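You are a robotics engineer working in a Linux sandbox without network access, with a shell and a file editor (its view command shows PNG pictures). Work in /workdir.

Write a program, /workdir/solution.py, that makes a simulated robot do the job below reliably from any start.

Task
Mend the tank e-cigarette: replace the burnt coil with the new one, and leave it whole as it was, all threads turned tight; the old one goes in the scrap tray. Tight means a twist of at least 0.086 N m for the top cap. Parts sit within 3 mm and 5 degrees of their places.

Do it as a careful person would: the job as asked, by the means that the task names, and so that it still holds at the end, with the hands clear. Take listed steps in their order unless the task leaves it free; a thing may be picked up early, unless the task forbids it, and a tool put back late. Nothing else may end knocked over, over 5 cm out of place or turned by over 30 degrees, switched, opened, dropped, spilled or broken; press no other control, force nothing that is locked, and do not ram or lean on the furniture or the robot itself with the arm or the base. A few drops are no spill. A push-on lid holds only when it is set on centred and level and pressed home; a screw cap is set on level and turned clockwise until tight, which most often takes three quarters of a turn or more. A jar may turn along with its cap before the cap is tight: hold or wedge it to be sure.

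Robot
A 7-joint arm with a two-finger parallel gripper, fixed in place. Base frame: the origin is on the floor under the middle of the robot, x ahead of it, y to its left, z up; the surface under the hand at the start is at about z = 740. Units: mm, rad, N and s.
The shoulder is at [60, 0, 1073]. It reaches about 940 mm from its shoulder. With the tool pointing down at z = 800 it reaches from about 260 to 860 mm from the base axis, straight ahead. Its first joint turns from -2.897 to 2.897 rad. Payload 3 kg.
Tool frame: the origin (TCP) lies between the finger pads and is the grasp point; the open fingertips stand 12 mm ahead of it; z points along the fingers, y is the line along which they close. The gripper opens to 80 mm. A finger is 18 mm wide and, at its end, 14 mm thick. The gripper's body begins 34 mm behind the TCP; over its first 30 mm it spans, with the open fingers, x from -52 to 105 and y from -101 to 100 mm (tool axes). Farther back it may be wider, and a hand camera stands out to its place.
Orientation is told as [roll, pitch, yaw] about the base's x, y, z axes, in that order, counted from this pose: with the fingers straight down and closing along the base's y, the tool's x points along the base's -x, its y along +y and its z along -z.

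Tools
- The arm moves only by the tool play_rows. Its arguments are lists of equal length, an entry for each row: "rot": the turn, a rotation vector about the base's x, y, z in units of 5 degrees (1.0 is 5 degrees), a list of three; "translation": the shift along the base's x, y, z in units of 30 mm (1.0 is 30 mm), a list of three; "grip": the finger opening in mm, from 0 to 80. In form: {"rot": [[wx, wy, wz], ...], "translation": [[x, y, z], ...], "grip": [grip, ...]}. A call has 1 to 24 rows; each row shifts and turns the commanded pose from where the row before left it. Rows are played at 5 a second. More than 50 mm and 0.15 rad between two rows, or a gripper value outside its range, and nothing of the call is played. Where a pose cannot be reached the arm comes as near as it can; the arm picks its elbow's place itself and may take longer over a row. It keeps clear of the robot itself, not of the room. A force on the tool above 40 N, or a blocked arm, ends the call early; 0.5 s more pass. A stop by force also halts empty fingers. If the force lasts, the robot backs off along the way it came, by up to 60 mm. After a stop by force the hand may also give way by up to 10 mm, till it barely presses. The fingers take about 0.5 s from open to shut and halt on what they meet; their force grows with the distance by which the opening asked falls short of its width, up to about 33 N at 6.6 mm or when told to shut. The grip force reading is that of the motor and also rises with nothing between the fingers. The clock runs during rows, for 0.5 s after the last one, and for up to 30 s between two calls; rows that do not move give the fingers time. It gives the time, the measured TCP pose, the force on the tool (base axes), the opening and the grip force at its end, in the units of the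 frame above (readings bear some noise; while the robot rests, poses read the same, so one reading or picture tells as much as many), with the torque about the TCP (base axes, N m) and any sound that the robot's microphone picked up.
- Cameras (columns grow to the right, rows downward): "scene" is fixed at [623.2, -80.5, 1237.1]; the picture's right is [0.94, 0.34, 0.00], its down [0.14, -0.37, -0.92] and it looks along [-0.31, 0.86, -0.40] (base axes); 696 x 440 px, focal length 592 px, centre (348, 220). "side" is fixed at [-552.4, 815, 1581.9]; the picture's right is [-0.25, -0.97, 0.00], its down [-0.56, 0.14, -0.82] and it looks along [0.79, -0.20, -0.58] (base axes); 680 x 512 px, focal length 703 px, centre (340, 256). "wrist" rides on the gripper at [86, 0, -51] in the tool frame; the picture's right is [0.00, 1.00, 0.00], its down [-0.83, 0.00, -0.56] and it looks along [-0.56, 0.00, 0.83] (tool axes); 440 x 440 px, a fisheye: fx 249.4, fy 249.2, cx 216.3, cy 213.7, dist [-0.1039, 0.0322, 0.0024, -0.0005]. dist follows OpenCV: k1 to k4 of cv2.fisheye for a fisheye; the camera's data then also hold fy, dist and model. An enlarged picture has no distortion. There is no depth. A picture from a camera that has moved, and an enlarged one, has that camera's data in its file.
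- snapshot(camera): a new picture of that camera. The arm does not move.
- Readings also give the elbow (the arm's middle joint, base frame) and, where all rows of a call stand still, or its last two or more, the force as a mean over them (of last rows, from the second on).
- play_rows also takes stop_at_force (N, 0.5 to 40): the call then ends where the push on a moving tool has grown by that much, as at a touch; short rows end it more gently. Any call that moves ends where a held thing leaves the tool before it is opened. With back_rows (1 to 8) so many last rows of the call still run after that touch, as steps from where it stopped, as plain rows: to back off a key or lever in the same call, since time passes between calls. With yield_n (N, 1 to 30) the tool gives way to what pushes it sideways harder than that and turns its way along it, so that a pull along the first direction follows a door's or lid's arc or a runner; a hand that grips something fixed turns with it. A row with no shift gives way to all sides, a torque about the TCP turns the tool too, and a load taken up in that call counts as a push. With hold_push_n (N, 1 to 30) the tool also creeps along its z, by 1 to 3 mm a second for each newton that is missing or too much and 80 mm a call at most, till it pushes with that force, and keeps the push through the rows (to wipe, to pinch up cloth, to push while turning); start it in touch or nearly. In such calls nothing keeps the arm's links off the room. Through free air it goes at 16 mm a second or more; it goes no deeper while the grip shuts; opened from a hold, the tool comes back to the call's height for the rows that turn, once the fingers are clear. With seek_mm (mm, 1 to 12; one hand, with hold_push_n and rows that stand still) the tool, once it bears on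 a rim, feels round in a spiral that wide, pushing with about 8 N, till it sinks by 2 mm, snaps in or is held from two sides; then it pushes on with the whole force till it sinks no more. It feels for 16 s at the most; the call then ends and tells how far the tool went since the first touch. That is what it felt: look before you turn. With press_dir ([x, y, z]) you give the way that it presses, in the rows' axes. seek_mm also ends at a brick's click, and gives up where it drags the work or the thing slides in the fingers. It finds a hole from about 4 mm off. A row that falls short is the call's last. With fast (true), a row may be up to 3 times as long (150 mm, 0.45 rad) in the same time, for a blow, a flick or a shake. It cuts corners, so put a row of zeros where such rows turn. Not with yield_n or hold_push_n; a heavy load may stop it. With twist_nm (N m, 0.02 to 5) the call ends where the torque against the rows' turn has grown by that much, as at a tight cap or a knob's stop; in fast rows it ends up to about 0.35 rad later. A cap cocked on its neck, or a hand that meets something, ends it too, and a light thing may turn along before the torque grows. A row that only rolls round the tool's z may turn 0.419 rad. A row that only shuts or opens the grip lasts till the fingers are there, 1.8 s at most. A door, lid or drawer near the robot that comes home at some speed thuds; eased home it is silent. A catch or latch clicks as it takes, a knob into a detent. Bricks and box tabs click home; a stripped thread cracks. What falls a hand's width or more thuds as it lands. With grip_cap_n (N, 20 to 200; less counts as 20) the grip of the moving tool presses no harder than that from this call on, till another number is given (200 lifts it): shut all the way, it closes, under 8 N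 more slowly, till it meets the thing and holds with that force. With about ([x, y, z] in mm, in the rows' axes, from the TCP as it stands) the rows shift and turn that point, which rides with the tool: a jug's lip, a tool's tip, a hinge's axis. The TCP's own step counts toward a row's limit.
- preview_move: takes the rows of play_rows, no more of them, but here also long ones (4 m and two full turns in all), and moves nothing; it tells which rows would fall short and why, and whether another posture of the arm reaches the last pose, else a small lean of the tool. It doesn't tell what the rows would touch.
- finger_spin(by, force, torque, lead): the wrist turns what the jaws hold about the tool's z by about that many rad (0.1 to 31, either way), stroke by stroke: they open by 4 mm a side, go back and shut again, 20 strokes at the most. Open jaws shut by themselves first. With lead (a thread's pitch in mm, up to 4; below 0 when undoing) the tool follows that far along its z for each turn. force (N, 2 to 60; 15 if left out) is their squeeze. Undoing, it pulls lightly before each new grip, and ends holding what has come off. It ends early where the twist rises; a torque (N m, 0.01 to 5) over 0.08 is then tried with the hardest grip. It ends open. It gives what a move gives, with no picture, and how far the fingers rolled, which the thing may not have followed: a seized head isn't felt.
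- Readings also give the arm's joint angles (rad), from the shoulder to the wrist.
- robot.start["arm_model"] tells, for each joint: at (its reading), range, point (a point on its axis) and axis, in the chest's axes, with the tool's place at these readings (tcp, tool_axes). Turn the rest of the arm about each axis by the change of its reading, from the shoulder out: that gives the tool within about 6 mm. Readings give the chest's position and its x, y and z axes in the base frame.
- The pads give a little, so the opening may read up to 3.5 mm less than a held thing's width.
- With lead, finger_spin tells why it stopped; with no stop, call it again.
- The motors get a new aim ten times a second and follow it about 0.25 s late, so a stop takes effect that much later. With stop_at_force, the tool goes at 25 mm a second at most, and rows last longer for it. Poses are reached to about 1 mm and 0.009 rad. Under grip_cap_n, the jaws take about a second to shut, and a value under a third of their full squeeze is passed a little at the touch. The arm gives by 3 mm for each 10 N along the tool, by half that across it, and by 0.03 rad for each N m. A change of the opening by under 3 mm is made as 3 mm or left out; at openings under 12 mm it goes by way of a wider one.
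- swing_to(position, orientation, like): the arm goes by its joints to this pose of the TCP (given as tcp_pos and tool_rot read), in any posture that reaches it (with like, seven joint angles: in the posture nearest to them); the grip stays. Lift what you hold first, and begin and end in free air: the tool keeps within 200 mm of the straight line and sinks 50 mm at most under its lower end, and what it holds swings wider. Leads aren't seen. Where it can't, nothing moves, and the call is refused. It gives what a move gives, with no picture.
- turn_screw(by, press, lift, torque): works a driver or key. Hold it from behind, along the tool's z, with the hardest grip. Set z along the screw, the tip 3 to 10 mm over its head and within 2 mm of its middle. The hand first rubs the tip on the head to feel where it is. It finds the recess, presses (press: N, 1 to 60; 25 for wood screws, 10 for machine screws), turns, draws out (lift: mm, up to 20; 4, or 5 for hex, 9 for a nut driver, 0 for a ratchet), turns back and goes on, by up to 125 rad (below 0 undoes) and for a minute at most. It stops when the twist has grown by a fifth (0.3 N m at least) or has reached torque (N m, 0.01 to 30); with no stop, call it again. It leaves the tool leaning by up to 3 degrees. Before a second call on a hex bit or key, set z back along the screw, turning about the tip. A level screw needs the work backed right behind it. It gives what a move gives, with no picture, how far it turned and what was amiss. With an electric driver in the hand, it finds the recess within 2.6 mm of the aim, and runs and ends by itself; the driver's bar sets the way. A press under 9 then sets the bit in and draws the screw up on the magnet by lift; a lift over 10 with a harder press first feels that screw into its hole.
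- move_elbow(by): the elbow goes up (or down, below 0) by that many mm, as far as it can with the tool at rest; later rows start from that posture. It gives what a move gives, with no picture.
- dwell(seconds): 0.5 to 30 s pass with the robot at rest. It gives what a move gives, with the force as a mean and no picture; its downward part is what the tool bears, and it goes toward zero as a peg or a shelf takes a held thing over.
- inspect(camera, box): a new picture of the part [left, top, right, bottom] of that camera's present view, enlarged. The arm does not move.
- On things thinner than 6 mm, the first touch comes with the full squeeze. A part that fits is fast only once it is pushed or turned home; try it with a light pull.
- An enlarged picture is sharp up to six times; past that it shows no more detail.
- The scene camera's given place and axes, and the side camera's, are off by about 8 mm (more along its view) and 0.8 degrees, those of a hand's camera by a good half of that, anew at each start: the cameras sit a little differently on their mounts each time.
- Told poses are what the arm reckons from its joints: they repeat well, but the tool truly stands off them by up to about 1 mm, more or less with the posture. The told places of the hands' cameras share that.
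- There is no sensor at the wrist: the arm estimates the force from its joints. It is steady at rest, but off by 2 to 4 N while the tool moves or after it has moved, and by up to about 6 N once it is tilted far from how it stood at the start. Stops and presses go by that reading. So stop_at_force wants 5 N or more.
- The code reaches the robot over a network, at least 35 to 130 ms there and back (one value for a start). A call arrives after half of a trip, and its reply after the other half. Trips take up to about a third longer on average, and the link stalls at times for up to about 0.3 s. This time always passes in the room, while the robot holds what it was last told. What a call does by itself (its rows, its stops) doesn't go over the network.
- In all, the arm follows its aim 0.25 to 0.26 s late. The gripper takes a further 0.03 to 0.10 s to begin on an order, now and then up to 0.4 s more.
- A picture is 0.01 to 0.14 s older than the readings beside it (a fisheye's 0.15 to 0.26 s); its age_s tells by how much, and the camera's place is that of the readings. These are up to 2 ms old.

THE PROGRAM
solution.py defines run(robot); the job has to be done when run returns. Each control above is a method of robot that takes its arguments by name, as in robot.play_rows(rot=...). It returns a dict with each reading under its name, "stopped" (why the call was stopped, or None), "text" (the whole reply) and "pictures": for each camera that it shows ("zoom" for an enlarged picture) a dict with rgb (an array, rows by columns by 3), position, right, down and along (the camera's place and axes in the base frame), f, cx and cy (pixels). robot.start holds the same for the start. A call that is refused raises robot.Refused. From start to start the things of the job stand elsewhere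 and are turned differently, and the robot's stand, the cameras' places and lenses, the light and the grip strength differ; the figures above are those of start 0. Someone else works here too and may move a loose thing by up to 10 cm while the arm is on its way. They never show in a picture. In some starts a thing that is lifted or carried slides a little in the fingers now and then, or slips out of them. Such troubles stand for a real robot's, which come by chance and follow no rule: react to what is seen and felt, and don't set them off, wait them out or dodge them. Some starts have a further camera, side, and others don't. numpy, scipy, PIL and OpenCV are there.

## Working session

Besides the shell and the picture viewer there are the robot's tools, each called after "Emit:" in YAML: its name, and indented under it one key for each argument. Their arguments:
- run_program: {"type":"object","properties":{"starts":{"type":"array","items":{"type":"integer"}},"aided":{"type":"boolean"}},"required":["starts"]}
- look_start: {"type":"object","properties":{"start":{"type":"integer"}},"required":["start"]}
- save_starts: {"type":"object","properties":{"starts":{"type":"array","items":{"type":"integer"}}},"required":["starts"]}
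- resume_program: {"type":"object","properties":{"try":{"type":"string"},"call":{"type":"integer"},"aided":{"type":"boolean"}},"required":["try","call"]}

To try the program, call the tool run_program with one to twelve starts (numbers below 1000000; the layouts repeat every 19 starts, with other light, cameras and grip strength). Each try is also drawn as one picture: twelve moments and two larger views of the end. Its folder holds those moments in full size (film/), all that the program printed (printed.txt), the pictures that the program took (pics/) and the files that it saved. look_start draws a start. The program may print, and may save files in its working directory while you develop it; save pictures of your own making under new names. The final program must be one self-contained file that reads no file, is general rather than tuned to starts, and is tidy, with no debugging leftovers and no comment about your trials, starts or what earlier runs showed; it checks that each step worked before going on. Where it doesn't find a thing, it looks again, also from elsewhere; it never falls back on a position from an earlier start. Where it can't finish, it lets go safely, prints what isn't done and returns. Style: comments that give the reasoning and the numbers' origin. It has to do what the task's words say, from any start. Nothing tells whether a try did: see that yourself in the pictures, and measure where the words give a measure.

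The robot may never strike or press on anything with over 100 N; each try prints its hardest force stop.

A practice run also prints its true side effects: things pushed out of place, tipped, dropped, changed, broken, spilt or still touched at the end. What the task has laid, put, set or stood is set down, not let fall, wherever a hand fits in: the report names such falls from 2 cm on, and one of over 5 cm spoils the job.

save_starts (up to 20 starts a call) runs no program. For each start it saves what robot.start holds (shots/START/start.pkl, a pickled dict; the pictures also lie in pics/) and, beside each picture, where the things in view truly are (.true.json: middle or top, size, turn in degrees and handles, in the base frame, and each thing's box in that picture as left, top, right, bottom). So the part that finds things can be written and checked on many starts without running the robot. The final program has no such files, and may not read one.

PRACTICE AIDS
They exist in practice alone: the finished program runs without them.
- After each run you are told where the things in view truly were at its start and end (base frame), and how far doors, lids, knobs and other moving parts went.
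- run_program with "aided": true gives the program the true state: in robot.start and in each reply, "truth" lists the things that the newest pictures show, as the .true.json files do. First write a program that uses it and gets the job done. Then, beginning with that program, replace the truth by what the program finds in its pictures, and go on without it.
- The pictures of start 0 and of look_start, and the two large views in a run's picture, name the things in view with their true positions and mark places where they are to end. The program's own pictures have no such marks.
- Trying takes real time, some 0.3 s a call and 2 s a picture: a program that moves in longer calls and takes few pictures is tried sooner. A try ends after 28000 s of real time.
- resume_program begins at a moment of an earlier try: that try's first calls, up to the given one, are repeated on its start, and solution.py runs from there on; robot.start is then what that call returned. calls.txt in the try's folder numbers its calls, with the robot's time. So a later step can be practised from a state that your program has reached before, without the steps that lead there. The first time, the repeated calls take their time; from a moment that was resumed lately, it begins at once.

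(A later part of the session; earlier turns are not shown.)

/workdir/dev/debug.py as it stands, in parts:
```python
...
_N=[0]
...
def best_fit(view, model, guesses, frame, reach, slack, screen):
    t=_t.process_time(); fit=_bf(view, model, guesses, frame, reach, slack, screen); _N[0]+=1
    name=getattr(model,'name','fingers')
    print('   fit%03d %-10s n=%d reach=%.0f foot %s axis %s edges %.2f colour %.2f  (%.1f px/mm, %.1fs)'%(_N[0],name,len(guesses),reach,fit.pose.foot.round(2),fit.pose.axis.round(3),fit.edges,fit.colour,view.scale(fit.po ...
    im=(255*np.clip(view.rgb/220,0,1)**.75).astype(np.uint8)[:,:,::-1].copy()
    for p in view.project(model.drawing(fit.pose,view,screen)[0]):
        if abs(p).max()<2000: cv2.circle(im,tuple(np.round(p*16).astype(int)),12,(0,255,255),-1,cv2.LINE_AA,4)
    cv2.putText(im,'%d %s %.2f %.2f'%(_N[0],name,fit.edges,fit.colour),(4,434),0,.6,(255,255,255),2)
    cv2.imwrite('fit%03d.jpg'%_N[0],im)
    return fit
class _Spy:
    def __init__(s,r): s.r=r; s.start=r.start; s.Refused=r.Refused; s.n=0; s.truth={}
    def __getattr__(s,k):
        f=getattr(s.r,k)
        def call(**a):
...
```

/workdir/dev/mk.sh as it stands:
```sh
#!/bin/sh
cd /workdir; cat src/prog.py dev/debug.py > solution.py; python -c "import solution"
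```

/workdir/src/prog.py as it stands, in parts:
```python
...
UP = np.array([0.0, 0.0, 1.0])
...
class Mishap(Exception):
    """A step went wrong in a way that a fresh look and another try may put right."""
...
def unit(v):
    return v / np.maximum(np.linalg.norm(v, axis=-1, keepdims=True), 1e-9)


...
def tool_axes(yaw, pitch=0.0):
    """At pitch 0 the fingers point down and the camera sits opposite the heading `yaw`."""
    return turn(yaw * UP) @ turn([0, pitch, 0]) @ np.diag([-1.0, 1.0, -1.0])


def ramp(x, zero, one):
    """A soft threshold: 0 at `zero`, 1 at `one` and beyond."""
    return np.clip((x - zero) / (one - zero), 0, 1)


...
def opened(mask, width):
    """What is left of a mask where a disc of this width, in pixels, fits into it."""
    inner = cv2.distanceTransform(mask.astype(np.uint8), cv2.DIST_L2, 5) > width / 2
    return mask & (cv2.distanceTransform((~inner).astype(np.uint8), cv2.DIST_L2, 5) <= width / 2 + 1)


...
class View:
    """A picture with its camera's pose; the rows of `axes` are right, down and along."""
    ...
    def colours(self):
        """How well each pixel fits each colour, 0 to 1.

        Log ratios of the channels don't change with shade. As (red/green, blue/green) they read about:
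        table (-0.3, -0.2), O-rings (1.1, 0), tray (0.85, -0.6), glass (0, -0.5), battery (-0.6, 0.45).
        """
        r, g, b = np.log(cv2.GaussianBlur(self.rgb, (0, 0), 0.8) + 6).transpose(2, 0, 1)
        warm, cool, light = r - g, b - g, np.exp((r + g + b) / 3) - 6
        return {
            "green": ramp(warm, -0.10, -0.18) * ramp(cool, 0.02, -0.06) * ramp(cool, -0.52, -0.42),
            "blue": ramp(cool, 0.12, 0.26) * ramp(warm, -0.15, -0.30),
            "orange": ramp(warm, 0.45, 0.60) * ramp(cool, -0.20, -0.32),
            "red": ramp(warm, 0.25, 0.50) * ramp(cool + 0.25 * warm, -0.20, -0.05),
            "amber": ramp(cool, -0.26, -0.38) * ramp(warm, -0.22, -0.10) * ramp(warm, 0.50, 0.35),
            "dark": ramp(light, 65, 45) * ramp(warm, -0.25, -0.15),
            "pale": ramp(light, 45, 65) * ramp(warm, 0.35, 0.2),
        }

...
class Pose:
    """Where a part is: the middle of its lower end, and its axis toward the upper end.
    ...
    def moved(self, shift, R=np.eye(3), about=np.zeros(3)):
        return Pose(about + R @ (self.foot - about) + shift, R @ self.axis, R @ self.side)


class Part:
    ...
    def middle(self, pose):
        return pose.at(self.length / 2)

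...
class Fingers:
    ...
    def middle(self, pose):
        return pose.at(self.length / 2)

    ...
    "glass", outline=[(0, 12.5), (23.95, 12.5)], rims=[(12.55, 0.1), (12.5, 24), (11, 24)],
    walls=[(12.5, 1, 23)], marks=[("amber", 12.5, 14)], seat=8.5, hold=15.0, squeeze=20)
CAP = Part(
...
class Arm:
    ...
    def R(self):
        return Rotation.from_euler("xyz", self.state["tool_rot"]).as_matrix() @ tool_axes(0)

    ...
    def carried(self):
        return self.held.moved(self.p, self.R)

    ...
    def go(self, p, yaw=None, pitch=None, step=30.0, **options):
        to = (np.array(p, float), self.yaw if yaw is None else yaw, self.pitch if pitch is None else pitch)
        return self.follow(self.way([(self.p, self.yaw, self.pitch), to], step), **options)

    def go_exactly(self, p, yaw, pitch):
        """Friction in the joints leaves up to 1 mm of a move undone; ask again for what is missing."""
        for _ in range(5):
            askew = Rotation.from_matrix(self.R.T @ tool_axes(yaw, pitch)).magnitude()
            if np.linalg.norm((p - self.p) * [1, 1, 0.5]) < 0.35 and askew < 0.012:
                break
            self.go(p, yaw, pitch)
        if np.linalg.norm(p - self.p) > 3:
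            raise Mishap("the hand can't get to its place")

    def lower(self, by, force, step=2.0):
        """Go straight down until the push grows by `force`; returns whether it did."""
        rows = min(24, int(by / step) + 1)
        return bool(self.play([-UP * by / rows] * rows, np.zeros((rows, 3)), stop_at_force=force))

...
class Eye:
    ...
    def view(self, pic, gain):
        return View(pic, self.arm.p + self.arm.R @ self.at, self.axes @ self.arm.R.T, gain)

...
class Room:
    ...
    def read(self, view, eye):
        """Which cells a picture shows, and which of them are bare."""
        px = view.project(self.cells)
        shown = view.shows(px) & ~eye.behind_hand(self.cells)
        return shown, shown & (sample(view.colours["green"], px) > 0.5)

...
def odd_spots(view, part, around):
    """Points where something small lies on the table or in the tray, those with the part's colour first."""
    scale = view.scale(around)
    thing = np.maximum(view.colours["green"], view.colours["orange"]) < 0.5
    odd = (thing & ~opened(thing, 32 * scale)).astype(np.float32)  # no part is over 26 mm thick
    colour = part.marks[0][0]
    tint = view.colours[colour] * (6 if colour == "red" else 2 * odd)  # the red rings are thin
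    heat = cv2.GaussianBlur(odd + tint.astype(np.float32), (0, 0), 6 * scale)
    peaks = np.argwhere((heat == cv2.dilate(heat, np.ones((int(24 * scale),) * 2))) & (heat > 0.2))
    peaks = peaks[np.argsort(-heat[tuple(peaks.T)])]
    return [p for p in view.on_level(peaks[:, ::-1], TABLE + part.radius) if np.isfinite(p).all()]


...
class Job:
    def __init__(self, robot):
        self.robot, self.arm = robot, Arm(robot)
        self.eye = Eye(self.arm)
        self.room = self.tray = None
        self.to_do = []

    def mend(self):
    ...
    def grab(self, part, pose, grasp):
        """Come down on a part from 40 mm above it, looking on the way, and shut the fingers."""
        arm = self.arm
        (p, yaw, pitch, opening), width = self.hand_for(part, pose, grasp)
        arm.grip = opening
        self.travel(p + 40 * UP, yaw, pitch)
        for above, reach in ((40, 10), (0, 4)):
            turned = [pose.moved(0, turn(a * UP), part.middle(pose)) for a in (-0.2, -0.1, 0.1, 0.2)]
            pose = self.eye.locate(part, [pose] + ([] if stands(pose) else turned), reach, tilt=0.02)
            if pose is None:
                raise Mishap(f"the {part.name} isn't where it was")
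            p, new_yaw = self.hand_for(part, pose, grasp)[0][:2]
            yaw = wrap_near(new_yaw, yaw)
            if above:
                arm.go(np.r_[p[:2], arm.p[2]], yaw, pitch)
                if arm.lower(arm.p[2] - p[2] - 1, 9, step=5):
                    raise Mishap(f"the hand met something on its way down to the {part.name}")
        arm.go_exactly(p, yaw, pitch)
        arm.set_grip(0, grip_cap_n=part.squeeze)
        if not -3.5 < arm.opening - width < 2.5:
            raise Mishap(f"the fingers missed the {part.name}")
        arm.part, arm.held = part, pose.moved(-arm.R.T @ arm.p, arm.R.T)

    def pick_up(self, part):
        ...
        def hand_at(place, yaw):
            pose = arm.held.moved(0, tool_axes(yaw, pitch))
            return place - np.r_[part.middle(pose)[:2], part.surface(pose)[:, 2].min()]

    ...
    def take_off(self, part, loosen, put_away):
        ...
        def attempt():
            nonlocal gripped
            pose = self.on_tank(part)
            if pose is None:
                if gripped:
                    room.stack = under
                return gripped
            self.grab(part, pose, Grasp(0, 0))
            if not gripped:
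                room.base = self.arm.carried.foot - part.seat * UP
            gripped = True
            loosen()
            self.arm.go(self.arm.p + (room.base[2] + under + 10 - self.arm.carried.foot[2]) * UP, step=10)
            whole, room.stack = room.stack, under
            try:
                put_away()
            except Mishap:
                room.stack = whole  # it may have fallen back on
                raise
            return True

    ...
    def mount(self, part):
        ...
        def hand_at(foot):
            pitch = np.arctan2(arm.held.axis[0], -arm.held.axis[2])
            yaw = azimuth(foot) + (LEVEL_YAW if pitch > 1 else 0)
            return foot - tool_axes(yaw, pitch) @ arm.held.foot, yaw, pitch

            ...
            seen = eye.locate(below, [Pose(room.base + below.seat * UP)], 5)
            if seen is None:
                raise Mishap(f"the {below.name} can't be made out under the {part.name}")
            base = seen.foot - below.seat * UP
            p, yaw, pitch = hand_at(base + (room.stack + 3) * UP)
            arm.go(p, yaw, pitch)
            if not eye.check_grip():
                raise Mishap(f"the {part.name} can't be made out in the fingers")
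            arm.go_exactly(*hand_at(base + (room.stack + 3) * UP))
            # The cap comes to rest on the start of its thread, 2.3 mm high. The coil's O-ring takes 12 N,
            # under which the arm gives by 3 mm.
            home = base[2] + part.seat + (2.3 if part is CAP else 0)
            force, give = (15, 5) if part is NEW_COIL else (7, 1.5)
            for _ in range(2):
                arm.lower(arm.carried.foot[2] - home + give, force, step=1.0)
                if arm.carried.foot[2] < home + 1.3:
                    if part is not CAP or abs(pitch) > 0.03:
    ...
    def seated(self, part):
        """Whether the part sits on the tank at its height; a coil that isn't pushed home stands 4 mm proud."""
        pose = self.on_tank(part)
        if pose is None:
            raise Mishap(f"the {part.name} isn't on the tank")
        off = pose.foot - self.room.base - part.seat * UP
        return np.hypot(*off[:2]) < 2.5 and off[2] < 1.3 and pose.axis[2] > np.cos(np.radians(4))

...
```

View /tmp/m.png

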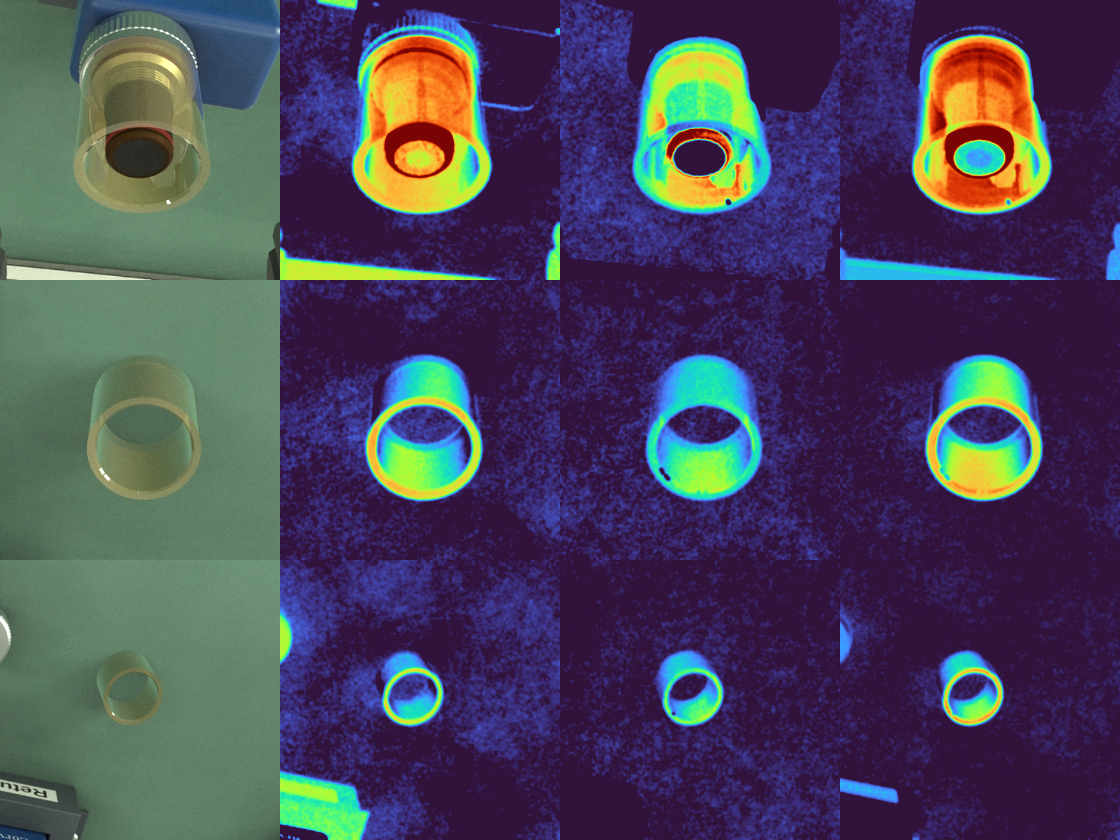

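```bash
cd /workdir; python - <<'E'
s=open('src/prog.py').read()
s=s.replace('''"amber": ramp(cool, -0.26, -0.38) * ramp(warm, -0.22, -0.10) * ramp(warm, 0.50, 0.35),''','''"amber": ramp(warm - cool, 0.03, 0.15) * ramp(warm, 0.40, 0.25),''')
s=s.replace('''table (-0.3, -0.2), O-rings (1.1, 0), tray (0.85, -0.6), glass (0, -0.5), battery (-0.6, 0.45).''','''table (-0.27, -0.2), O-rings (1.1, 0), tray (0.85, -0.6), glass (-0.1, -0.35), battery (-0.6, 0.45).''')
s=s.replace('''marks=[("amber", 12.5, 14)]''','''marks=[("amber", 12.5, 14), ("amber", 11.75, 24)]''')
s=s.replace('''    thing = np.maximum(view.colours["green"], view.colours["orange"]) < 0.5
    odd = (thing & ~opened(thing, 32 * scale)).astype(np.float32)  # no part is over 26 mm thick
''','''    tray = cv2.dilate(view.colours["orange"], np.ones((5, 5))) > 0.5  # its blurred edge looks amber
    thing = ((view.colours["green"] < 0.5) | (view.colours["amber"] > 0.5)) & ~tray
    odd = (thing & ~opened(thing, 32 * scale)).astype(np.float32)  # no part is over 26 mm thick
''')
open('src/prog.py','w').write(s)
E
dev/mk.sh
```

```text
(no output)
```

Emit:
run_program:
  starts: [0]
  aided: true

```text
start 0: the program ran to its end; ended at 517 s after 294 calls; force stops 0; side effects: none; picture: runs/022_start0/film.png
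truly, at the start (base frame, mm): tank glass middle [424.0, 566.0, 846.0], turned -45.0 degrees; new coil middle [555.0, 520.0, 747.0], turned -102.0 degrees; top cap middle [424.0, 566.0, 855.0], turned -45.0 degrees; mouthpiece middle [424.0, 566.0, 877.0], turned -45.0 degrees; scrap tray top [269.0, 721.0, 744.0], turned -45.0 degrees; returned e-cigarette middle [418.0, 572.0, 793.0], turned -45.0 degrees; coil block middle [537.0, 438.0, 748.0], turned -45.0 degrees
truly, at the end (base frame, mm): tank glass middle [424.0, 566.0, 846.0], turned 61.0 degrees; new coil middle [424.0, 566.0, 845.0], turned -67.0 degrees; top cap middle [424.0, 566.0, 855.0], turned 124.0 degrees; mouthpiece middle [424.0, 566.0, 877.0], turned 124.0 degrees; burnt coil middle [268.0, 722.0, 754.0], turned -28.0 degrees; scrap tray top [269.0, 721.0, 744.0], turned -45.0 degrees; returned e-cigarette middle [418.0, 572.0, 793.0], turned -44.0 degrees; coil block middle [537.0, 438.0, 748.0], turned -45.0 degrees; scrap tray middle [269.0, 721.0, 751.0], turned -45.0 degrees; tank leaflet middle [575.0, 848.0, 873.0], turned -42.0 degrees
5] q7=0.23 o=42.5 F=[0.1, 0.2, 0.8] 
   fit069 top cap    n=1 reach=4 foot [368.93 481.87 738.66] axis [0.01  0.001 1.   ] edges 0.75 colour 0.93  (4.7 px/mm, 0.1s)
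273 t=422 play_r n=2  p=[368.9, 481.6, 771.5] q7=0.23 o=42.5 F=[0.1, 0.3, -0.7] 
274 t=423 play_r n=2  p=[369.9, 482.1, 772.6] q7=0.23 o=42.5 F=[-0.7, -0.1, -1.2] 
275 t=424 play_r n=2  p=[368.5, 482.6, 772.1] q7=0.24 o=42.5 F=[0.2, -0.2, -2.0] 
276 t=425 play_r n=2  p=[369.2, 481.2, 771.1] q7=0.23 o=42.5 F=[0.1, -2.0, -2.1] 
277 t=426 play_r n=2  p=[369.7, 482.2, 772.6] q7=0.23 o=42.5 F=[-0.1, -1.9, -2.1] 
278 t=427 play_r n=3 {'grip_cap_n': 33} p=[369.7, 482.1, 772.3] q7=0.23 o=25.2 F=[-0.1, -1.8, -1.9] 
279 t=428 play_r n=2  p=[369.2, 482.5, 784.2] q7=0.23 o=25.2 F=[0.4, -2.1, -1.7] 
   fit070 top cap    n=3 reach=4 foot [369.17 481.93 750.77] axis [-0.002  0.007  1.   ] edges 0.74 colour 0.98  (4.5 px/mm, 0.2s)
      held [ 0.56  0.02 33.43] [-0.007 -0.004 -1.   ] True
281 t=431 play_r n=11  p=[424.1, 564.8, 919.3] q7=0.14 o=25.2 F=[0.0, -1.1, -2.2] 
282 t=432 play_r n=2  p=[423.4, 566.5, 919.1] q7=0.15 o=25.2 F=[1.4, -1.6, -2.4] 
   fit071 glass      n=1 reach=5 foot [422.4  565.84 833.93] axis [ 0.009 -0.005  1.   ] edges 0.86 colour 0.93  (8.6 px/mm, 0.1s)
284 t=434 play_r n=2  p=[422.5, 565.8, 894.1] q7=0.15 o=25.2 F=[0.5, -0.7, -2.0] 
   fit072 top cap    n=3 reach=4 foot [422.32 565.45 860.63] axis [0.005 0.003 1.   ] edges 0.82 colour 1.00  (4.5 px/mm, 0.2s)
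      held [ 0.42 -0.04 33.47] [-0.006 -0.002 -1.   ] True
286 t=439 play_r n=22 {'stop_at_force': 7} p=[423.0, 565.9, 871.7] q7=0.16 o=25.2 F=[-0.4, -0.6, -0.2] 
287 t=507 finger n=0 {'by': 20, 'force': 25, 'torque': 0.17, 'lead': 0.85} p=[423.5, 564.3, 869.0] q7=-0.59 o=39.2 F=[0.1, -1.0, -1.7] fingers rolled: 15.813 strokes: 8 stopped: the twist at the wrist rose to the torque asked for
288 t=508 play_r n=3  p=[423.5, 564.3, 869.0] q7=-0.59 o=44.3 F=[0.1, -0.9, -1.7] 
289 t=510 play_r n=3  p=[423.5, 564.3, 869.0] q7=-0.59 o=44.3 F=[0.1, -0.9, -1.7] 
290 t=512 play_r n=10  p=[423.3, 565.4, 920.7] q7=0.06 o=44.3 F=[1.3, 0.7, -0.9] 
   fit073 top cap    n=4 reach=5 foot [423.62 565.99 836.61] axis [0.009 0.002 1.   ] edges 0.84 colour 0.99  (5.8 px/mm, 0.3s)
Done: screw the top cap tight
292 t=514 play_r n=3  p=[423.3, 565.4, 920.8] q7=0.06 o=58.3 F=[1.2, 0.7, -0.8] 
293 t=515 play_r n=3  p=[423.2, 565.3, 965.8] q7=0.05 o=58.3 F=[0.8, -1.7, -1.9] 
294 t=517 play_r n=4  p=[422.9, 565.5, 1039.9] q7=0.05 o=58.3 F=[0.8, -0.7, -3.0]
```

```bash
cd /workdir; cut -c1-200 runs/022_start0/printed.txt | awk '/Done: push in/{f=1} f' | head -150
```

```text
Done: push in the new coil
142 t=267 play_r n=7  p=[326.6, 540.0, 890.0] q7=0.15 o=60.1 F=[2.7, -1.0, -1.9] 
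   fit033 glass      n=19 reach=12 foot [325.96 539.85 741.09] axis [0.008 0.    1.   ] edges 0.87 colour 0.77  (6.5 px/mm, 0.5s)
145 t=270 play_r n=8  p=[325.2, 540.4, 801.4] q7=0.57 o=41.0 F=[0.5, -2.5, -1.6] 
   fit034 glass      n=1 reach=10 foot [326.44 540.01 740.03] axis [ 0.007 -0.003  1.   ] edges 0.91 colour 0.95  (6.5 px/mm, 0.1s)
147 t=271 play_r n=2  p=[326.7, 539.7, 801.8] q7=0.57 o=41.0 F=[0.2, -1.5, -2.4] 
148 t=273 play_r n=9 {'stop_at_force': 9} p=[326.6, 540.0, 760.9] q7=0.59 o=41.0 F=[-0.3, 0.1, -0.7] 
   fit035 glass      n=1 reach=4 foot [326.84 539.94 739.51] axis [ 0.007 -0.003  1.   ] edges 0.95 colour 0.99  (7.4 px/mm, 0.1s)
150 t=275 play_r n=2  p=[327.7, 539.5, 759.9] q7=0.59 o=41.0 F=[0.1, -0.7, -1.5] 
151 t=276 play_r n=2  p=[326.7, 540.1, 760.1] q7=0.59 o=41.0 F=[-0.2, -0.7, -1.0] 
152 t=277 play_r n=3 {'grip_cap_n': 20} p=[326.7, 539.8, 760.4] q7=0.59 o=25.2 F=[1.1, -0.1, -1.6] 
153 t=278 play_r n=2  p=[326.9, 540.0, 772.6] q7=0.58 o=25.2 F=[1.8, -1.1, -3.0] 
   fit036 glass      n=3 reach=4 foot [326.63 539.93 751.89] axis [ 0.014 -0.002  1.   ] edges 0.92 colour 1.00  (7.2 px/mm, 0.1s)
      held [ 0.15  0.08 20.72] [-0.004 -0.009 -1.   ] True
155 t=281 play_r n=11  p=[423.9, 565.4, 904.1] q7=0.14 o=25.2 F=[1.1, -0.1, -1.4] 
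156 t=282 play_r n=2  p=[423.8, 565.4, 904.0] q7=0.14 o=25.2 F=[1.2, -0.1, -1.4] 
   fit037 base       n=1 reach=5 foot [423.35 565.47 824.79] axis [ 0.007 -0.003  1.   ] edges 0.77 colour 0.99  (9.5 px/mm, 0.1s)
158 t=284 play_r n=2  p=[422.4, 566.3, 878.5] q7=0.14 o=25.2 F=[1.5, -1.6, -1.3] 
   fit038 glass      n=3 reach=4 foot [422.34 566.39 857.74] axis [ 0.007 -0.005  1.   ] edges 0.83 colour 0.98  (7.2 px/mm, 0.1s)
      held [ 0.06  0.1  20.76] [-0.004 -0.009 -1.   ] True
160 t=285 play_r n=2  p=[423.8, 565.4, 878.3] q7=0.15 o=25.2 F=[1.4, -1.3, -0.6] 
161 t=286 play_r n=2  p=[423.8, 565.5, 878.4] q7=0.15 o=25.2 F=[1.3, -1.2, -0.6] 
162 t=287 play_r n=2  p=[422.8, 565.2, 878.3] q7=0.15 o=25.2 F=[1.6, -0.9, -0.6] 
163 t=288 play_r n=2  p=[423.8, 565.1, 878.0] q7=0.14 o=25.2 F=[1.5, -1.5, -0.7] 
164 t=289 play_r n=2  p=[423.7, 565.3, 879.2] q7=0.15 o=25.2 F=[1.5, -1.3, -1.6] 
165 t=294 play_r n=24 {'stop_at_force': 7} p=[423.6, 565.6, 853.3] q7=0.16 o=25.2 F=[0.7, -2.1, 3.4] 
166 t=296 play_r n=3  p=[423.6, 565.5, 852.1] q7=0.15 o=39.2 F=[0.6, -1.2, -0.2] 
167 t=297 play_r n=2  p=[423.3, 565.3, 877.3] q7=0.15 o=39.2 F=[1.1, 0.2, -1.2] 
168 t=298 play_r n=3  p=[423.3, 565.3, 877.3] q7=0.15 o=44.3 F=[1.0, 0.1, -1.1] 
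169 t=300 play_r n=4  p=[423.5, 565.9, 890.6] q7=0.14 o=44.3 F=[0.3, 0.2, 0.1] 
   fit039 glass      n=4 reach=5 foot [423.05 565.46 833.44] axis [0.012 0.    1.   ] edges 0.85 colour 0.97  (7.4 px/mm, 0.2s)
171 t=301 play_r n=3  p=[423.5, 565.9, 890.6] q7=0.14 o=44.3 F=[0.3, 0.2, -0.1] 
172 t=302 play_r n=4  p=[423.7, 566.0, 891.7] q7=0.14 o=44.3 F=[0.4, 0.3, -0.3] 
   fit040 glass      n=4 reach=5 foot [423.11 565.54 833.55] axis [ 0.01 -0.    1.  ] edges 0.82 colour 0.97  (7.4 px/mm, 0.2s)
174 t=304 play_r n=4  p=[422.9, 564.7, 893.2] q7=0.14 o=41.0 F=[1.4, 0.2, 0.7] 
   fit041 glass      n=1 reach=10 foot [422.97 565.41 833.58] axis [0.011 0.    1.   ] edges 0.82 colour 0.96  (6.6 px/mm, 0.1s)
176 t=306 play_r n=2  p=[423.1, 565.6, 893.1] q7=0.14 o=41.0 F=[0.4, -0.2, -0.3] 
177 t=308 play_r n=8 {'stop_at_force': 9} p=[423.3, 565.6, 854.4] q7=0.15 o=41.0 F=[0.3, -1.4, -0.6] 
   fit042 glass      n=1 reach=4 foot [423.46 565.54 832.46] axis [0.009 0.001 1.   ] edges 0.83 colour 1.00  (7.5 px/mm, 0.1s)
179 t=309 play_r n=2  p=[423.1, 565.4, 853.5] q7=0.15 o=41.0 F=[0.5, -0.9, -0.3] 
180 t=310 play_r n=2  p=[424.3, 565.9, 853.7] q7=0.16 o=41.0 F=[0.1, -1.2, -1.4] 
181 t=311 play_r n=2  p=[423.3, 565.4, 852.4] q7=0.15 o=41.0 F=[0.9, -1.2, -0.9] 
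182 t=312 play_r n=2  p=[423.6, 565.3, 852.8] q7=0.15 o=41.0 F=[2.4, -1.8, -1.3] 
183 t=314 play_r n=3 {'grip_cap_n': 20} p=[423.7, 565.7, 853.2] q7=0.15 o=25.2 F=[2.2, -2.0, -1.3] 
184 t=315 play_r n=2  p=[423.6, 565.8, 864.9] q7=0.15 o=25.2 F=[0.3, 0.0, -2.5] 
   fit043 glass      n=3 reach=4 foot [423.43 565.7  844.27] axis [ 0.009 -0.001  1.   ] edges 0.80 colour 0.98  (7.2 px/mm, 0.1s)
      held [ 0.07  0.09 20.63] [ 0.001 -0.008 -1.   ] True
186 t=316 play_r n=5  p=[423.4, 565.8, 904.4] q7=0.13 o=25.2 F=[2.3, -0.9, -3.8] 
187 t=318 play_r n=2  p=[423.4, 565.7, 904.1] q7=0.15 o=25.2 F=[1.7, -0.6, -3.5] 
   fit044 base       n=1 reach=5 foot [423.26 565.45 824.81] axis [ 0.007 -0.002  1.   ] edges 0.77 colour 0.99  (9.5 px/mm, 0.1s)
189 t=319 play_r n=2  p=[424.0, 565.3, 877.7] q7=0.14 o=25.2 F=[1.4, -0.2, -0.4] 
   fit045 glass      n=3 reach=4 foot [423.75 565.3  857.1 ] axis [ 0.012 -0.008  1.   ] edges 0.80 colour 0.98  (7.2 px/mm, 0.1s)
      held [ 0.13  0.07 20.6 ] [ 0.    -0.008 -1.   ] True
191 t=320 play_r n=2  p=[423.1, 565.3, 878.2] q7=0.14 o=25.2 F=[2.3, -0.4, -0.2] 
192 t=321 play_r n=2  p=[423.7, 565.6, 877.9] q7=0.15 o=25.2 F=[2.1, -0.6, 0.0] 
193 t=322 play_r n=2  p=[422.9, 565.9, 878.5] q7=0.15 o=25.2 F=[3.1, -1.0, 0.3] 
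194 t=323 play_r n=2  p=[424.1, 565.2, 878.4] q7=0.15 o=25.2 F=[2.2, -0.6, -0.3] 
195 t=324 play_r n=2  p=[422.8, 565.3, 878.6] q7=0.14 o=25.2 F=[1.9, -0.2, -0.5] 
196 t=330 play_r n=24 {'stop_at_force': 7} p=[423.3, 565.7, 853.2] q7=0.15 o=25.2 F=[0.6, 0.1, 2.3] 
197 t=331 play_r n=3  p=[423.2, 565.6, 852.2] q7=0.15 o=39.2 F=[0.5, 0.1, 0.7] 
198 t=332 play_r n=2  p=[423.1, 566.0, 877.1] q7=0.14 o=39.2 F=[0.3, -0.2, -1.4] 
199 t=334 play_r n=3  p=[423.1, 566.0, 877.1] q7=0.14 o=44.3 F=[0.3, -0.4, -1.4] 
200 t=335 play_r n=4  p=[423.3, 564.9, 890.8] q7=0.14 o=44.3 F=[1.0, -0.6, -2.1] 
   fit046 glass      n=4 reach=5 foot [422.92 565.58 833.39] axis [ 0.01  -0.002  1.   ] edges 0.88 colour 0.97  (7.4 px/mm, 0.2s)
202 t=337 play_r n=3  p=[423.3, 564.9, 890.7] q7=0.14 o=44.3 F=[0.9, -0.5, -2.1] 
203 t=338 play_r n=4  p=[423.6, 566.2, 890.6] q7=0.14 o=44.3 F=[0.9, -1.4, -1.7] 
   fit047 glass      n=4 reach=5 foot [422.81 565.68 833.27] axis [ 0.01  -0.002  1.   ] edges 0.83 colour 0.97  (7.5 px/mm, 0.2s)
205 t=340 play_r n=4  p=[422.8, 565.6, 894.5] q7=0.14 o=41.0 F=[1.4, -1.0, -2.6] 
   fit048 glass      n=1 reach=10 foot [422.71 565.52 833.68] axis [ 0.01  -0.002  1.   ] edges 0.83 colour 0.97  (6.6 px/mm, 0.1s)
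207 t=341 play_r n=2  p=[422.9, 565.7, 894.7] q7=0.14 o=41.0 F=[1.9, -0.9, -1.7] 
208 t=343 play_r n=8 {'stop_at_force': 9} p=[423.2, 565.3, 855.1] q7=0.15 o=41.0 F=[0.3, -0.9, 0.4] 
   fit049 glass      n=1 reach=4 foot [422.9  565.49 832.71] axis [ 0.008 -0.001  1.   ] edges 0.86 colour 1.00  (7.5 px/mm, 0.1s)
210 t=344 play_r n=2  p=[423.3, 565.3, 853.2] q7=0.16 o=41.0 F=[0.6, -0.7, 0.1] 
211 t=345 play_r n=2  p=[422.8, 565.7, 853.4] q7=0.15 o=41.0 F=[0.7, -1.2, -1.2] 
212 t=347 play_r n=3 {'grip_cap_n': 20} p=[423.0, 565.5, 853.6] q7=0.15 o=25.2 F=[0.2, -1.0, -0.5] 
213 t=348 play_r n=2  p=[422.7, 565.6, 865.1] q7=0.15 o=25.2 F=[0.8, -0.8, -2.1] 
   fit050 glass      n=3 reach=4 foot [423.02 565.86 844.16] axis [-0.004  0.006  1.   ] edges 0.82 colour 0.98  (7.2 px/mm, 0.1s)
      held [-0.35 -0.17 20.94] [-0.005  0.008 -1.   ] True
215 t=350 play_r n=5  p=[422.9, 564.9, 904.2] q7=0.14 o=25.2 F=[0.3, 0.1, -2.4] 
216 t=351 play_r n=2  p=[422.5, 566.1, 904.2] q7=0.14 o=25.2 F=[0.3, -1.1, -2.4] 
   fit051 base       n=1 reach=5 foot [423.43 565.85 824.69] axis [ 0.006 -0.002  1.   ] edges 0.79 colour 0.99  (9.5 px/mm, 0.1s)
218 t=352 play_r n=2  p=[423.6, 565.2, 878.8] q7=0.15 o=25.2 F=[0.3, -1.2, -1.0] 
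   fit052 glass      n=3 reach=4 foot [424.1  565.5  857.87] axis [-0.014  0.002  1.   ] edges 0.82 colour 0.99  (7.2 px/mm, 0.1s)
      held [-0.31 -0.22 20.93] [-0.004  0.01  -1.   ] True
220 t=354 play_r n=2  p=[423.3, 566.1, 878.7] q7=0.15 o=25.2 F=[0.6, -1.2, -1.0] 
221 t=354 play_r n=2  p=[422.6, 564.7, 878.5] q7=0.15 o=25.2 F=[-0.4, -0.5, -1.0] 
222 t=356 play_r n=2  p=[423.1, 565.9, 877.9] q7=0.15 o=25.2 F=[-0.5, -1.4, -1.3] 
223 t=356 play_r n=2  p=[423.4, 566.1, 878.7] q7=0.15 o=25.2 F=[0.1, -1.6, -1.1] 
224 t=358 play_r n=2  p=[422.4, 565.7, 878.6] q7=0.15 o=25.2 F=[0.2, -1.8, -0.9] 
225 t=363 play_r n=24 {'stop_at_force': 7} p=[423.0, 565.3, 853.5] q7=0.15 o=25.2 F=[2.8, -1.1, 2.2] 
226 t=364 play_r n=3  p=[422.8, 565.5, 852.5] q7=0.15 o=39.2 F=[3.3, -1.5, 0.3] 
227 t=365 play_r n=2  p=[422.8, 565.1, 877.5] q7=0.15 o=39.2 F=[1.2, -0.3, -3.0] 
228 t=366 play_r n=3  p=[422.8, 565.1, 877.6] q7=0.15 o=44.3 F=[1.1, -0.4, -2.9] 
229 t=368 play_r n=4  p=[423.3, 565.9, 890.5] q7=0.15 o=44.3 F=[0.8, -2.0, -1.7] 
   fit053 glass      n=4 reach=5 foot [422.71 565.71 833.2 ] axis [ 0.01  -0.001  1.   ] edges 0.83 colour 0.97  (7.4 px/mm, 0.2s)
Done: set the glass on
231 t=370 play_r n=7  p=[371.2, 480.7, 889.7] q7=0.13 o=60.1 F=[3.3, -0.3, -1.2] 
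   fit054 top cap    n=74 reach=12 foot [369.69 482.02 740.2 ] axis [ 0.008 -0.001  1.   ] edges 0.73 colour 0.96  (4.8 px/mm, 2.5s)
234 t=375 play_r n=6  p=[370.3, 482.4, 813.7] q7=0.19 o=40.7 F=[1.6, -0.9, -0.2] 
   fit055 top cap    n=1 reach=10 foot [370.16 481.68 739.24] axis [0.009 0.001 1.   ] edges 0.82 colour 0.98  (4.9 px/mm, 0.1s)
236 t=377 play_r n=2  p=[370.3, 482.4, 813.7] q7=0.19 o=40.7 F=[1.5, -0.8, -0.2] 
237 t=379 play_r n=9 {'stop_at_force': 9} p=[370.0, 482.2, 773.2] q7=0.21 o=40.7 F=[0.9, -1.3, 0.2] 
   fit056 top cap    n=1 reach=4 foot [370.51 481.68 738.67] axis [0.007 0.001 1.   ] edges 0.77 colour 0.88  (4.7 px/mm, 0.1s)
239 t=380 play_r n=2  p=[370.2, 481.4, 772.1] q7=0.22 o=40.7 F=[0.7, -1.5, -1.1] 
240 t=381 play_r n=2  p=[371.4, 481.7, 772.6] q7=0.22 o=40.7 F=[0.7, -1.2, -1.3] 
241 t=382 play_r n=2  p=[370.5, 481.3, 771.2] q7=0.22 o=40.7 F=[0.3, -1.2, -0.9] 
242 t=383 play_r n=2  p=[371.3, 481.6, 772.2] q7=0.21 o=40.7 F=[0.0, -1.4, -2.0] 
243 t=384 play_r n=2  p=[369.7, 482.0, 772.2] q7=0.22 o=40.7 F=[0.0, -0.4, -2.8] 
244 t=386 play_r n=3 {'grip_cap_n': 33} p=[369.9, 482.0, 772.1] q7=0.22 o=25.2 F=[0.0, -0.2, -3.1] 
245 t=387 play_r n=2  p=[370.0, 481.7, 784.0] q7=0.21 o=25.2 F=[-0.4, -2.3, -4.7] 
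   fit057 top cap    n=3 reach=4 foot [372.83 485.45 748.55] axis [-0.005 -0.017  1.   ] edges 0.37 colour 0.94  (4.4 px/mm, 0.2s)
   fit058 top cap    n=19 reach=12 foot [372.65 485.21 748.62] axis [-0.003 -0.014  1.   ] edges 0.36 colour 0.93  (4.4 px/mm, 0.6s)
      held [-0.2  -0.62 33.43] [-0.001 -0.007 -1.   ] False
247 t=390 play_r n=11  p=[422.6, 565.9, 919.5] q7=0.14 o=25.2 F=[2.0, -1.4, 0.0] 
248 t=392 play_r n=2  p=[423.5, 565.8, 919.4] q7=0.14 o=25.2 F=[2.3, -1.3, -0.4] 
   fit059 glass      n=1 reach=5 foot [422.66 565.6  833.72] axis [ 0.007 -0.004  1.   ] edges 0.83 colour 0.94  (8.5 px/mm, 0.1s)
250 t=393 play_r n=2  p=[421.6, 565.4, 893.9] q7=0.14 o=25.2 F=[-0.6, -1.8, -2.4] 
   fit060 top cap    n=3 reach=4 foot [424.55 569.54 858.47] axis [-0.007 -0.026  1.   ] edges 0.36 colour 1.00  (4.4 px/mm, 0.2s)
   fit061 top cap    n=19 reach=12 foot [424.34 569.29 858.5 ] axis [-0.001 -0.023  1.   ] edges 0.34 colour 0.99  (4.4 px/mm, 0.8s)
      held [-0.2  -0.62 33.43] [-0.001 -0.007 -1.   ] False
While trying to put the top cap on: the top cap can't be made out in the fingers.
   fit062 top cap    n=3 reach=4 foot [424.66 569.62 858.45] axis [-0.012 -0.027  1.   ] edges 0.40 colour 1.00  (4.4 px/mm, 0.2s)
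   fit063 top cap    n=19 reach=12 foot [424.61 569.56 858.49] axis [-0.012 -0.027  1.   ] edges 0.40 colour 1.00  (4.4 px/mm, 0.7s)
      held [-0.2  -0.62 33.43] [-0.001 -0.007 -1.   ] False
254 t=398 play_r n=10  p=[368.1, 482.3, 786.4] q7=0.22 o=25.2 F=[-0.4, -0.8, -2.4] 
   fit064 top cap    n=3 reach=4 foot [370.83 486.16 750.92] axis [-0.002 -0.019  1.   ] edges 0.39 colour 0.93  (4.4 px/mm, 0.2s)
   fit065 top cap    n=19 reach=12 foot [370.24 485.34 751.29] axis [ 0.002 -0.012  1.   ] edges 0.36 colour 0.89  (4.4 px/mm, 0.7s)
      held [-0.2  -0.62 33.43] [-0.001 -0.007 -1.   ] False
256 t=400 play_r n=2  p=[369.3, 481.5, 782.8] q7=0.22 o=25.2 F=[0.7, -1.0, -1.4] 
257 t=401 play_r n=6 {'stop_at_force': 6} p=[369.2, 481.7, 773.0] q7=0.23 o=25.2 F=[0.6, -0.9, -1.2] 
258 t=403 play_r n=3  p=[369.2, 481.7, 773.0] q7=0.23 o=39.2 F=[0.7, -1.0, -1.1] 
259 t=404 play_r n=3  p=[368.8, 481.7, 812.6] q7=0.20 o=39.2 F=[0.6, -3.1, -2.4] 
260 t=405 play_r n=3  p=[368.7, 481.7, 812.6] q7=0.20 o=53.3 F=[0.6, -3.0, -2.3] 
261 t=406 play_r n=3  p=[368.7, 481.7, 857.4] q7=0.16 o=53.3 F=[1.1, -0.6, -2.4] 
262 t=408 play_r n=3  p=[368.7, 481.7, 857.5] q7=0.16 o=44.3 F=[1.1, -0.7, -2.4] 
263 t=410 play_r n=7  p=[423.9, 565.6, 886.5] q7=0.15 o=44.3 F=[1.0, -2.5, -1.8] 
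   fit066 top cap    n=4 reach=5 foot [418.31 560.87 836.  ] axis [-0.002 -0.001  1.   ] edges 0.20 colour 0.00  (4.8 px/mm, 0.3s)
265 t=412 play_r n=7  p=[369.3, 481.2, 889.4] q7=0.14 o=60.5 F=[2.2, 0.1, -2.2] 
   fit067 top cap    n=74 reach=12 foot [368.05 481.84 739.89] axis [0.01 0.   1.  ] edges 0.76 colour 0.96  (4.7 px/mm, 2.7s)
268 t=417 play_r n=6  p=[368.7, 482.6, 813.0] q7=0.21 o=42.5 F=[-0.7, -0.3, -1.2] 
   fit068 top cap    n=1 reach=10 foot [368.8  481.82 738.99] axis [0.008 0.    1.   ] edges 0.82 colour 0.92  (4.9 px/mm, 0.1s)
270 t=418 play_r n=2  p=[369.2, 481.6, 813.1] q7=0.20 o=42.5 F=[-0.7, 0.2, -1.5] 
271 t=421 play_r n=8 {'stop_at_force': 9} p=[369.0, 481.1, 773.5] q7=0.23 o=42.5 F=[0.1, 0.2, 0.8] 
   fit069 top cap    n=1 reach=4 foot [368.93 481.87 738.66] axis [0.01  0.001 1.   ] edges 0.75 colour 0.93  (4.7 px/mm, 0.1s)
273 t=422 play_r n=2  p=[368.9, 481.6, 771.5] q7=0.23 o=42.5 F=[0.1, 0.3, -0.7] 
274 t=423 play_r n=2  p=[369.9, 482.1, 772.6] q7=0.23 o=42.5 F=[-0.7, -0.1, -1.2] 
275 t=424 play_r n=2  p=[368.5, 482.6, 772.1] q7=0.24 o=42.5 F=[0.2, -0.2, -2.0] 
276 t=425 play_r n=2  p=[369.2, 481.2, 771.1] q7=0.23 o=42.5 F=[0.1, -2.0, -2.1] 
277 t=426 play_r n=2  p=[369.7, 482.2, 772.6] q7=0.23 o=42.5 F=[-0.1, -1.9, -2.1] 
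278 t=427 play_r n=3 {'grip_cap_n': 33} p=[369.7, 482.1, 772.3] q7=0.23 o=25.2 F=[-0.1, -1.8, -1.9] 
```

View /workdir/runs/022_start0/film.png

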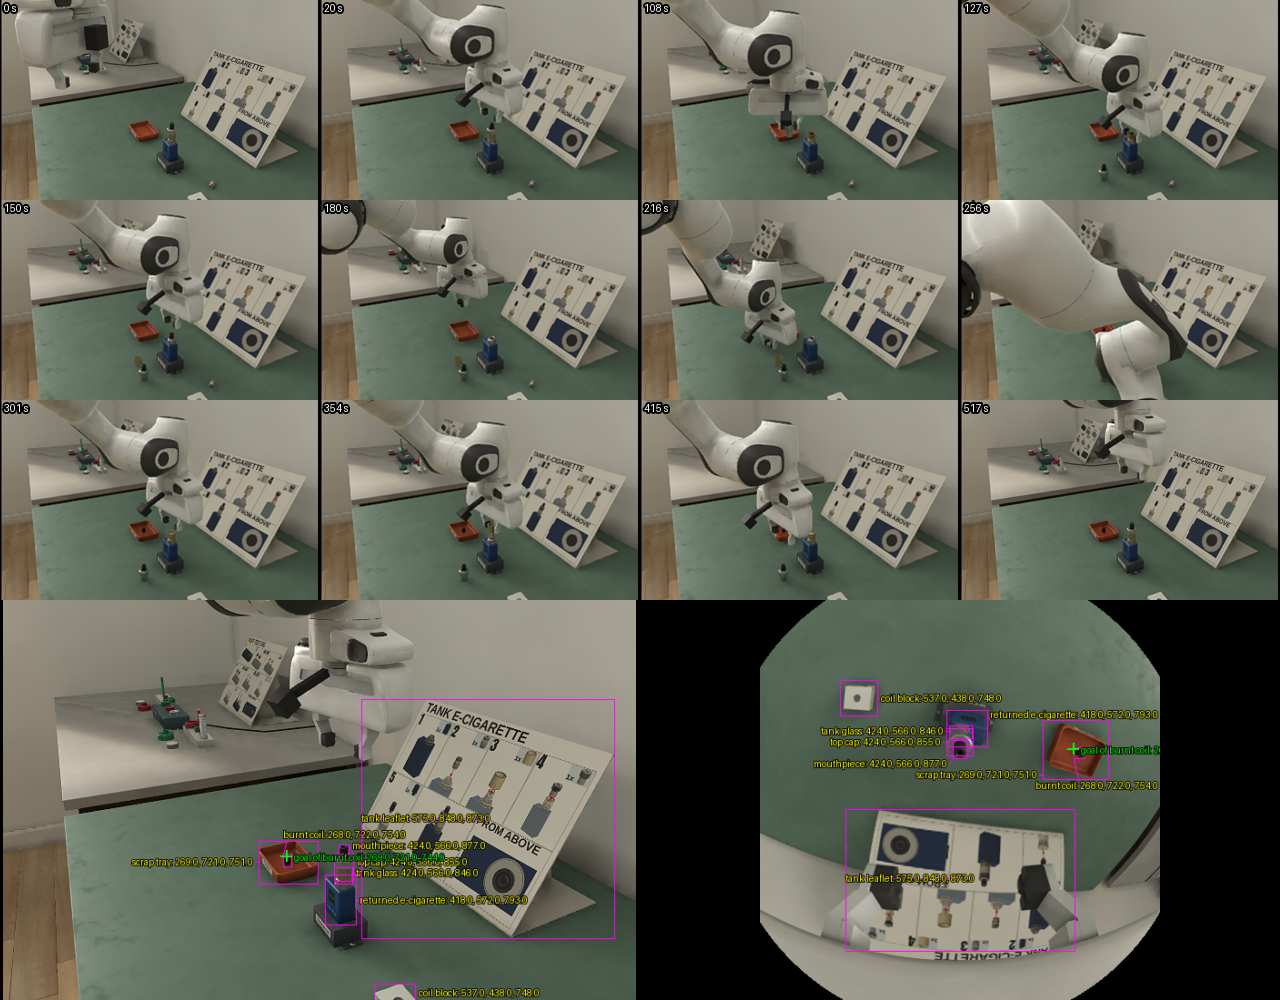

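```bash
cd /workdir; python - <<'E'
s=open('src/prog.py').read()
old=s[s.index("    def go_exactly(self"):s.index("    def lower(self")]
new='''    def go_exactly(self, p, yaw, pitch, within):
        """Friction in the joints leaves up to 1 mm of a move undone; ask again for what is missing."""
        for _ in range(6):
            askew = Rotation.from_matrix(self.R.T @ tool_axes(yaw, pitch)).magnitude()
            if np.linalg.norm((p - self.p) * [1, 1, 0.5]) < within and askew < 0.015:
                break
            self.go(p, yaw, pitch)
        if np.linalg.norm(p - self.p) > 3:
            raise Mishap("the hand can't get to its place")

'''
s=s.replace(old,new)
s=s.replace("arm.go_exactly(p, yaw, pitch)\n","arm.go_exactly(p, yaw, pitch, 0.9)\n")
s=s.replace("arm.go_exactly(*hand_at(base + (room.stack + 3) * UP))","arm.go_exactly(*hand_at(base + (room.stack + 3) * UP), 0.5)")
s=s.replace('''        arm.part, arm.held = part, pose.moved(-arm.R.T @ arm.p, arm.R.T)
''','''        # Shutting centres the part between the pads and squares it to them.
        held = pose.moved(-arm.R.T @ arm.p, arm.R.T)
        axis = unit(held.axis * ([0, 1, 0] if width == part.length else [1, 0, 1]))
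        arm.part, arm.held = part, Pose(part.middle(held) * [1, 0, 1] - axis * part.length / 2, axis)
''')
s=s.replace('''            if not gripped:
                room.base = self.arm.carried.foot - part.seat * UP
            gripped = True''','''            if not gripped:
                self.home[part.seat] = pose.foot
                room.base = np.r_[pose.foot[:2], room.base[2]]
            gripped = True''')
s=s.replace('''        self.room = self.tray = None
        self.to_do = []''','''        self.room = self.tray = None
        self.home = {}  # by seat: where each part of the tank was seen before it was taken off
        self.to_do = []''')
s=s.replace("off = pose.foot - self.room.base - part.seat * UP","off = pose.foot - self.home[part.seat]")
open('src/prog.py','w').write(s)
d=open('dev/debug.py').read()
d=d.replace("    cv2.imwrite('fit%03d.jpg'%_N[0],im)\n","""    cv2.imwrite('fit%03d.jpg'%_N[0],im)
    j=_J[0]; a=j.arm; P=lambda q: None if q is None else (q.foot,q.axis,q.side)
    _pk.dump(dict(png=cv2.imencode('.png',view.raw['rgb'])[1],pic={k:v for k,v in view.raw.items() if k!='rgb'},eye=view.eye,axes=view.axes,gain=view.gain,name=name,
        guesses=[P(g) for g in guesses],frame=frame,reach=reach,slack=slack,fit=P(fit.pose),edges=fit.edges,colour=fit.colour,p=a.p,R=a.R,opening=a.opening,
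        part=a.part and a.part.name,held=P(a.held),base=j.room and j.room.base,truth=dict(j.robot.truth),at=j.eye.at,cam=j.eye.axes),open('fit%03d.pkl'%_N[0],'wb'))
""")
d=d.replace("_N=[0]\n","""_N=[0]; _J=[None]
import pickle as _pk
_vi=View.__init__
def _vinit(self,pic,*a,**k):
    _vi(self,pic,*a,**k); self.raw=pic
View.__init__=_vinit
_ji=Job.__init__
def _jinit(self,robot):
    _J[0]=self; _ji(self,robot)
Job.__init__=_jinit
""")
open('dev/debug.py','w').write(d)
E
dev/mk.sh
```

```text
(no output)
```

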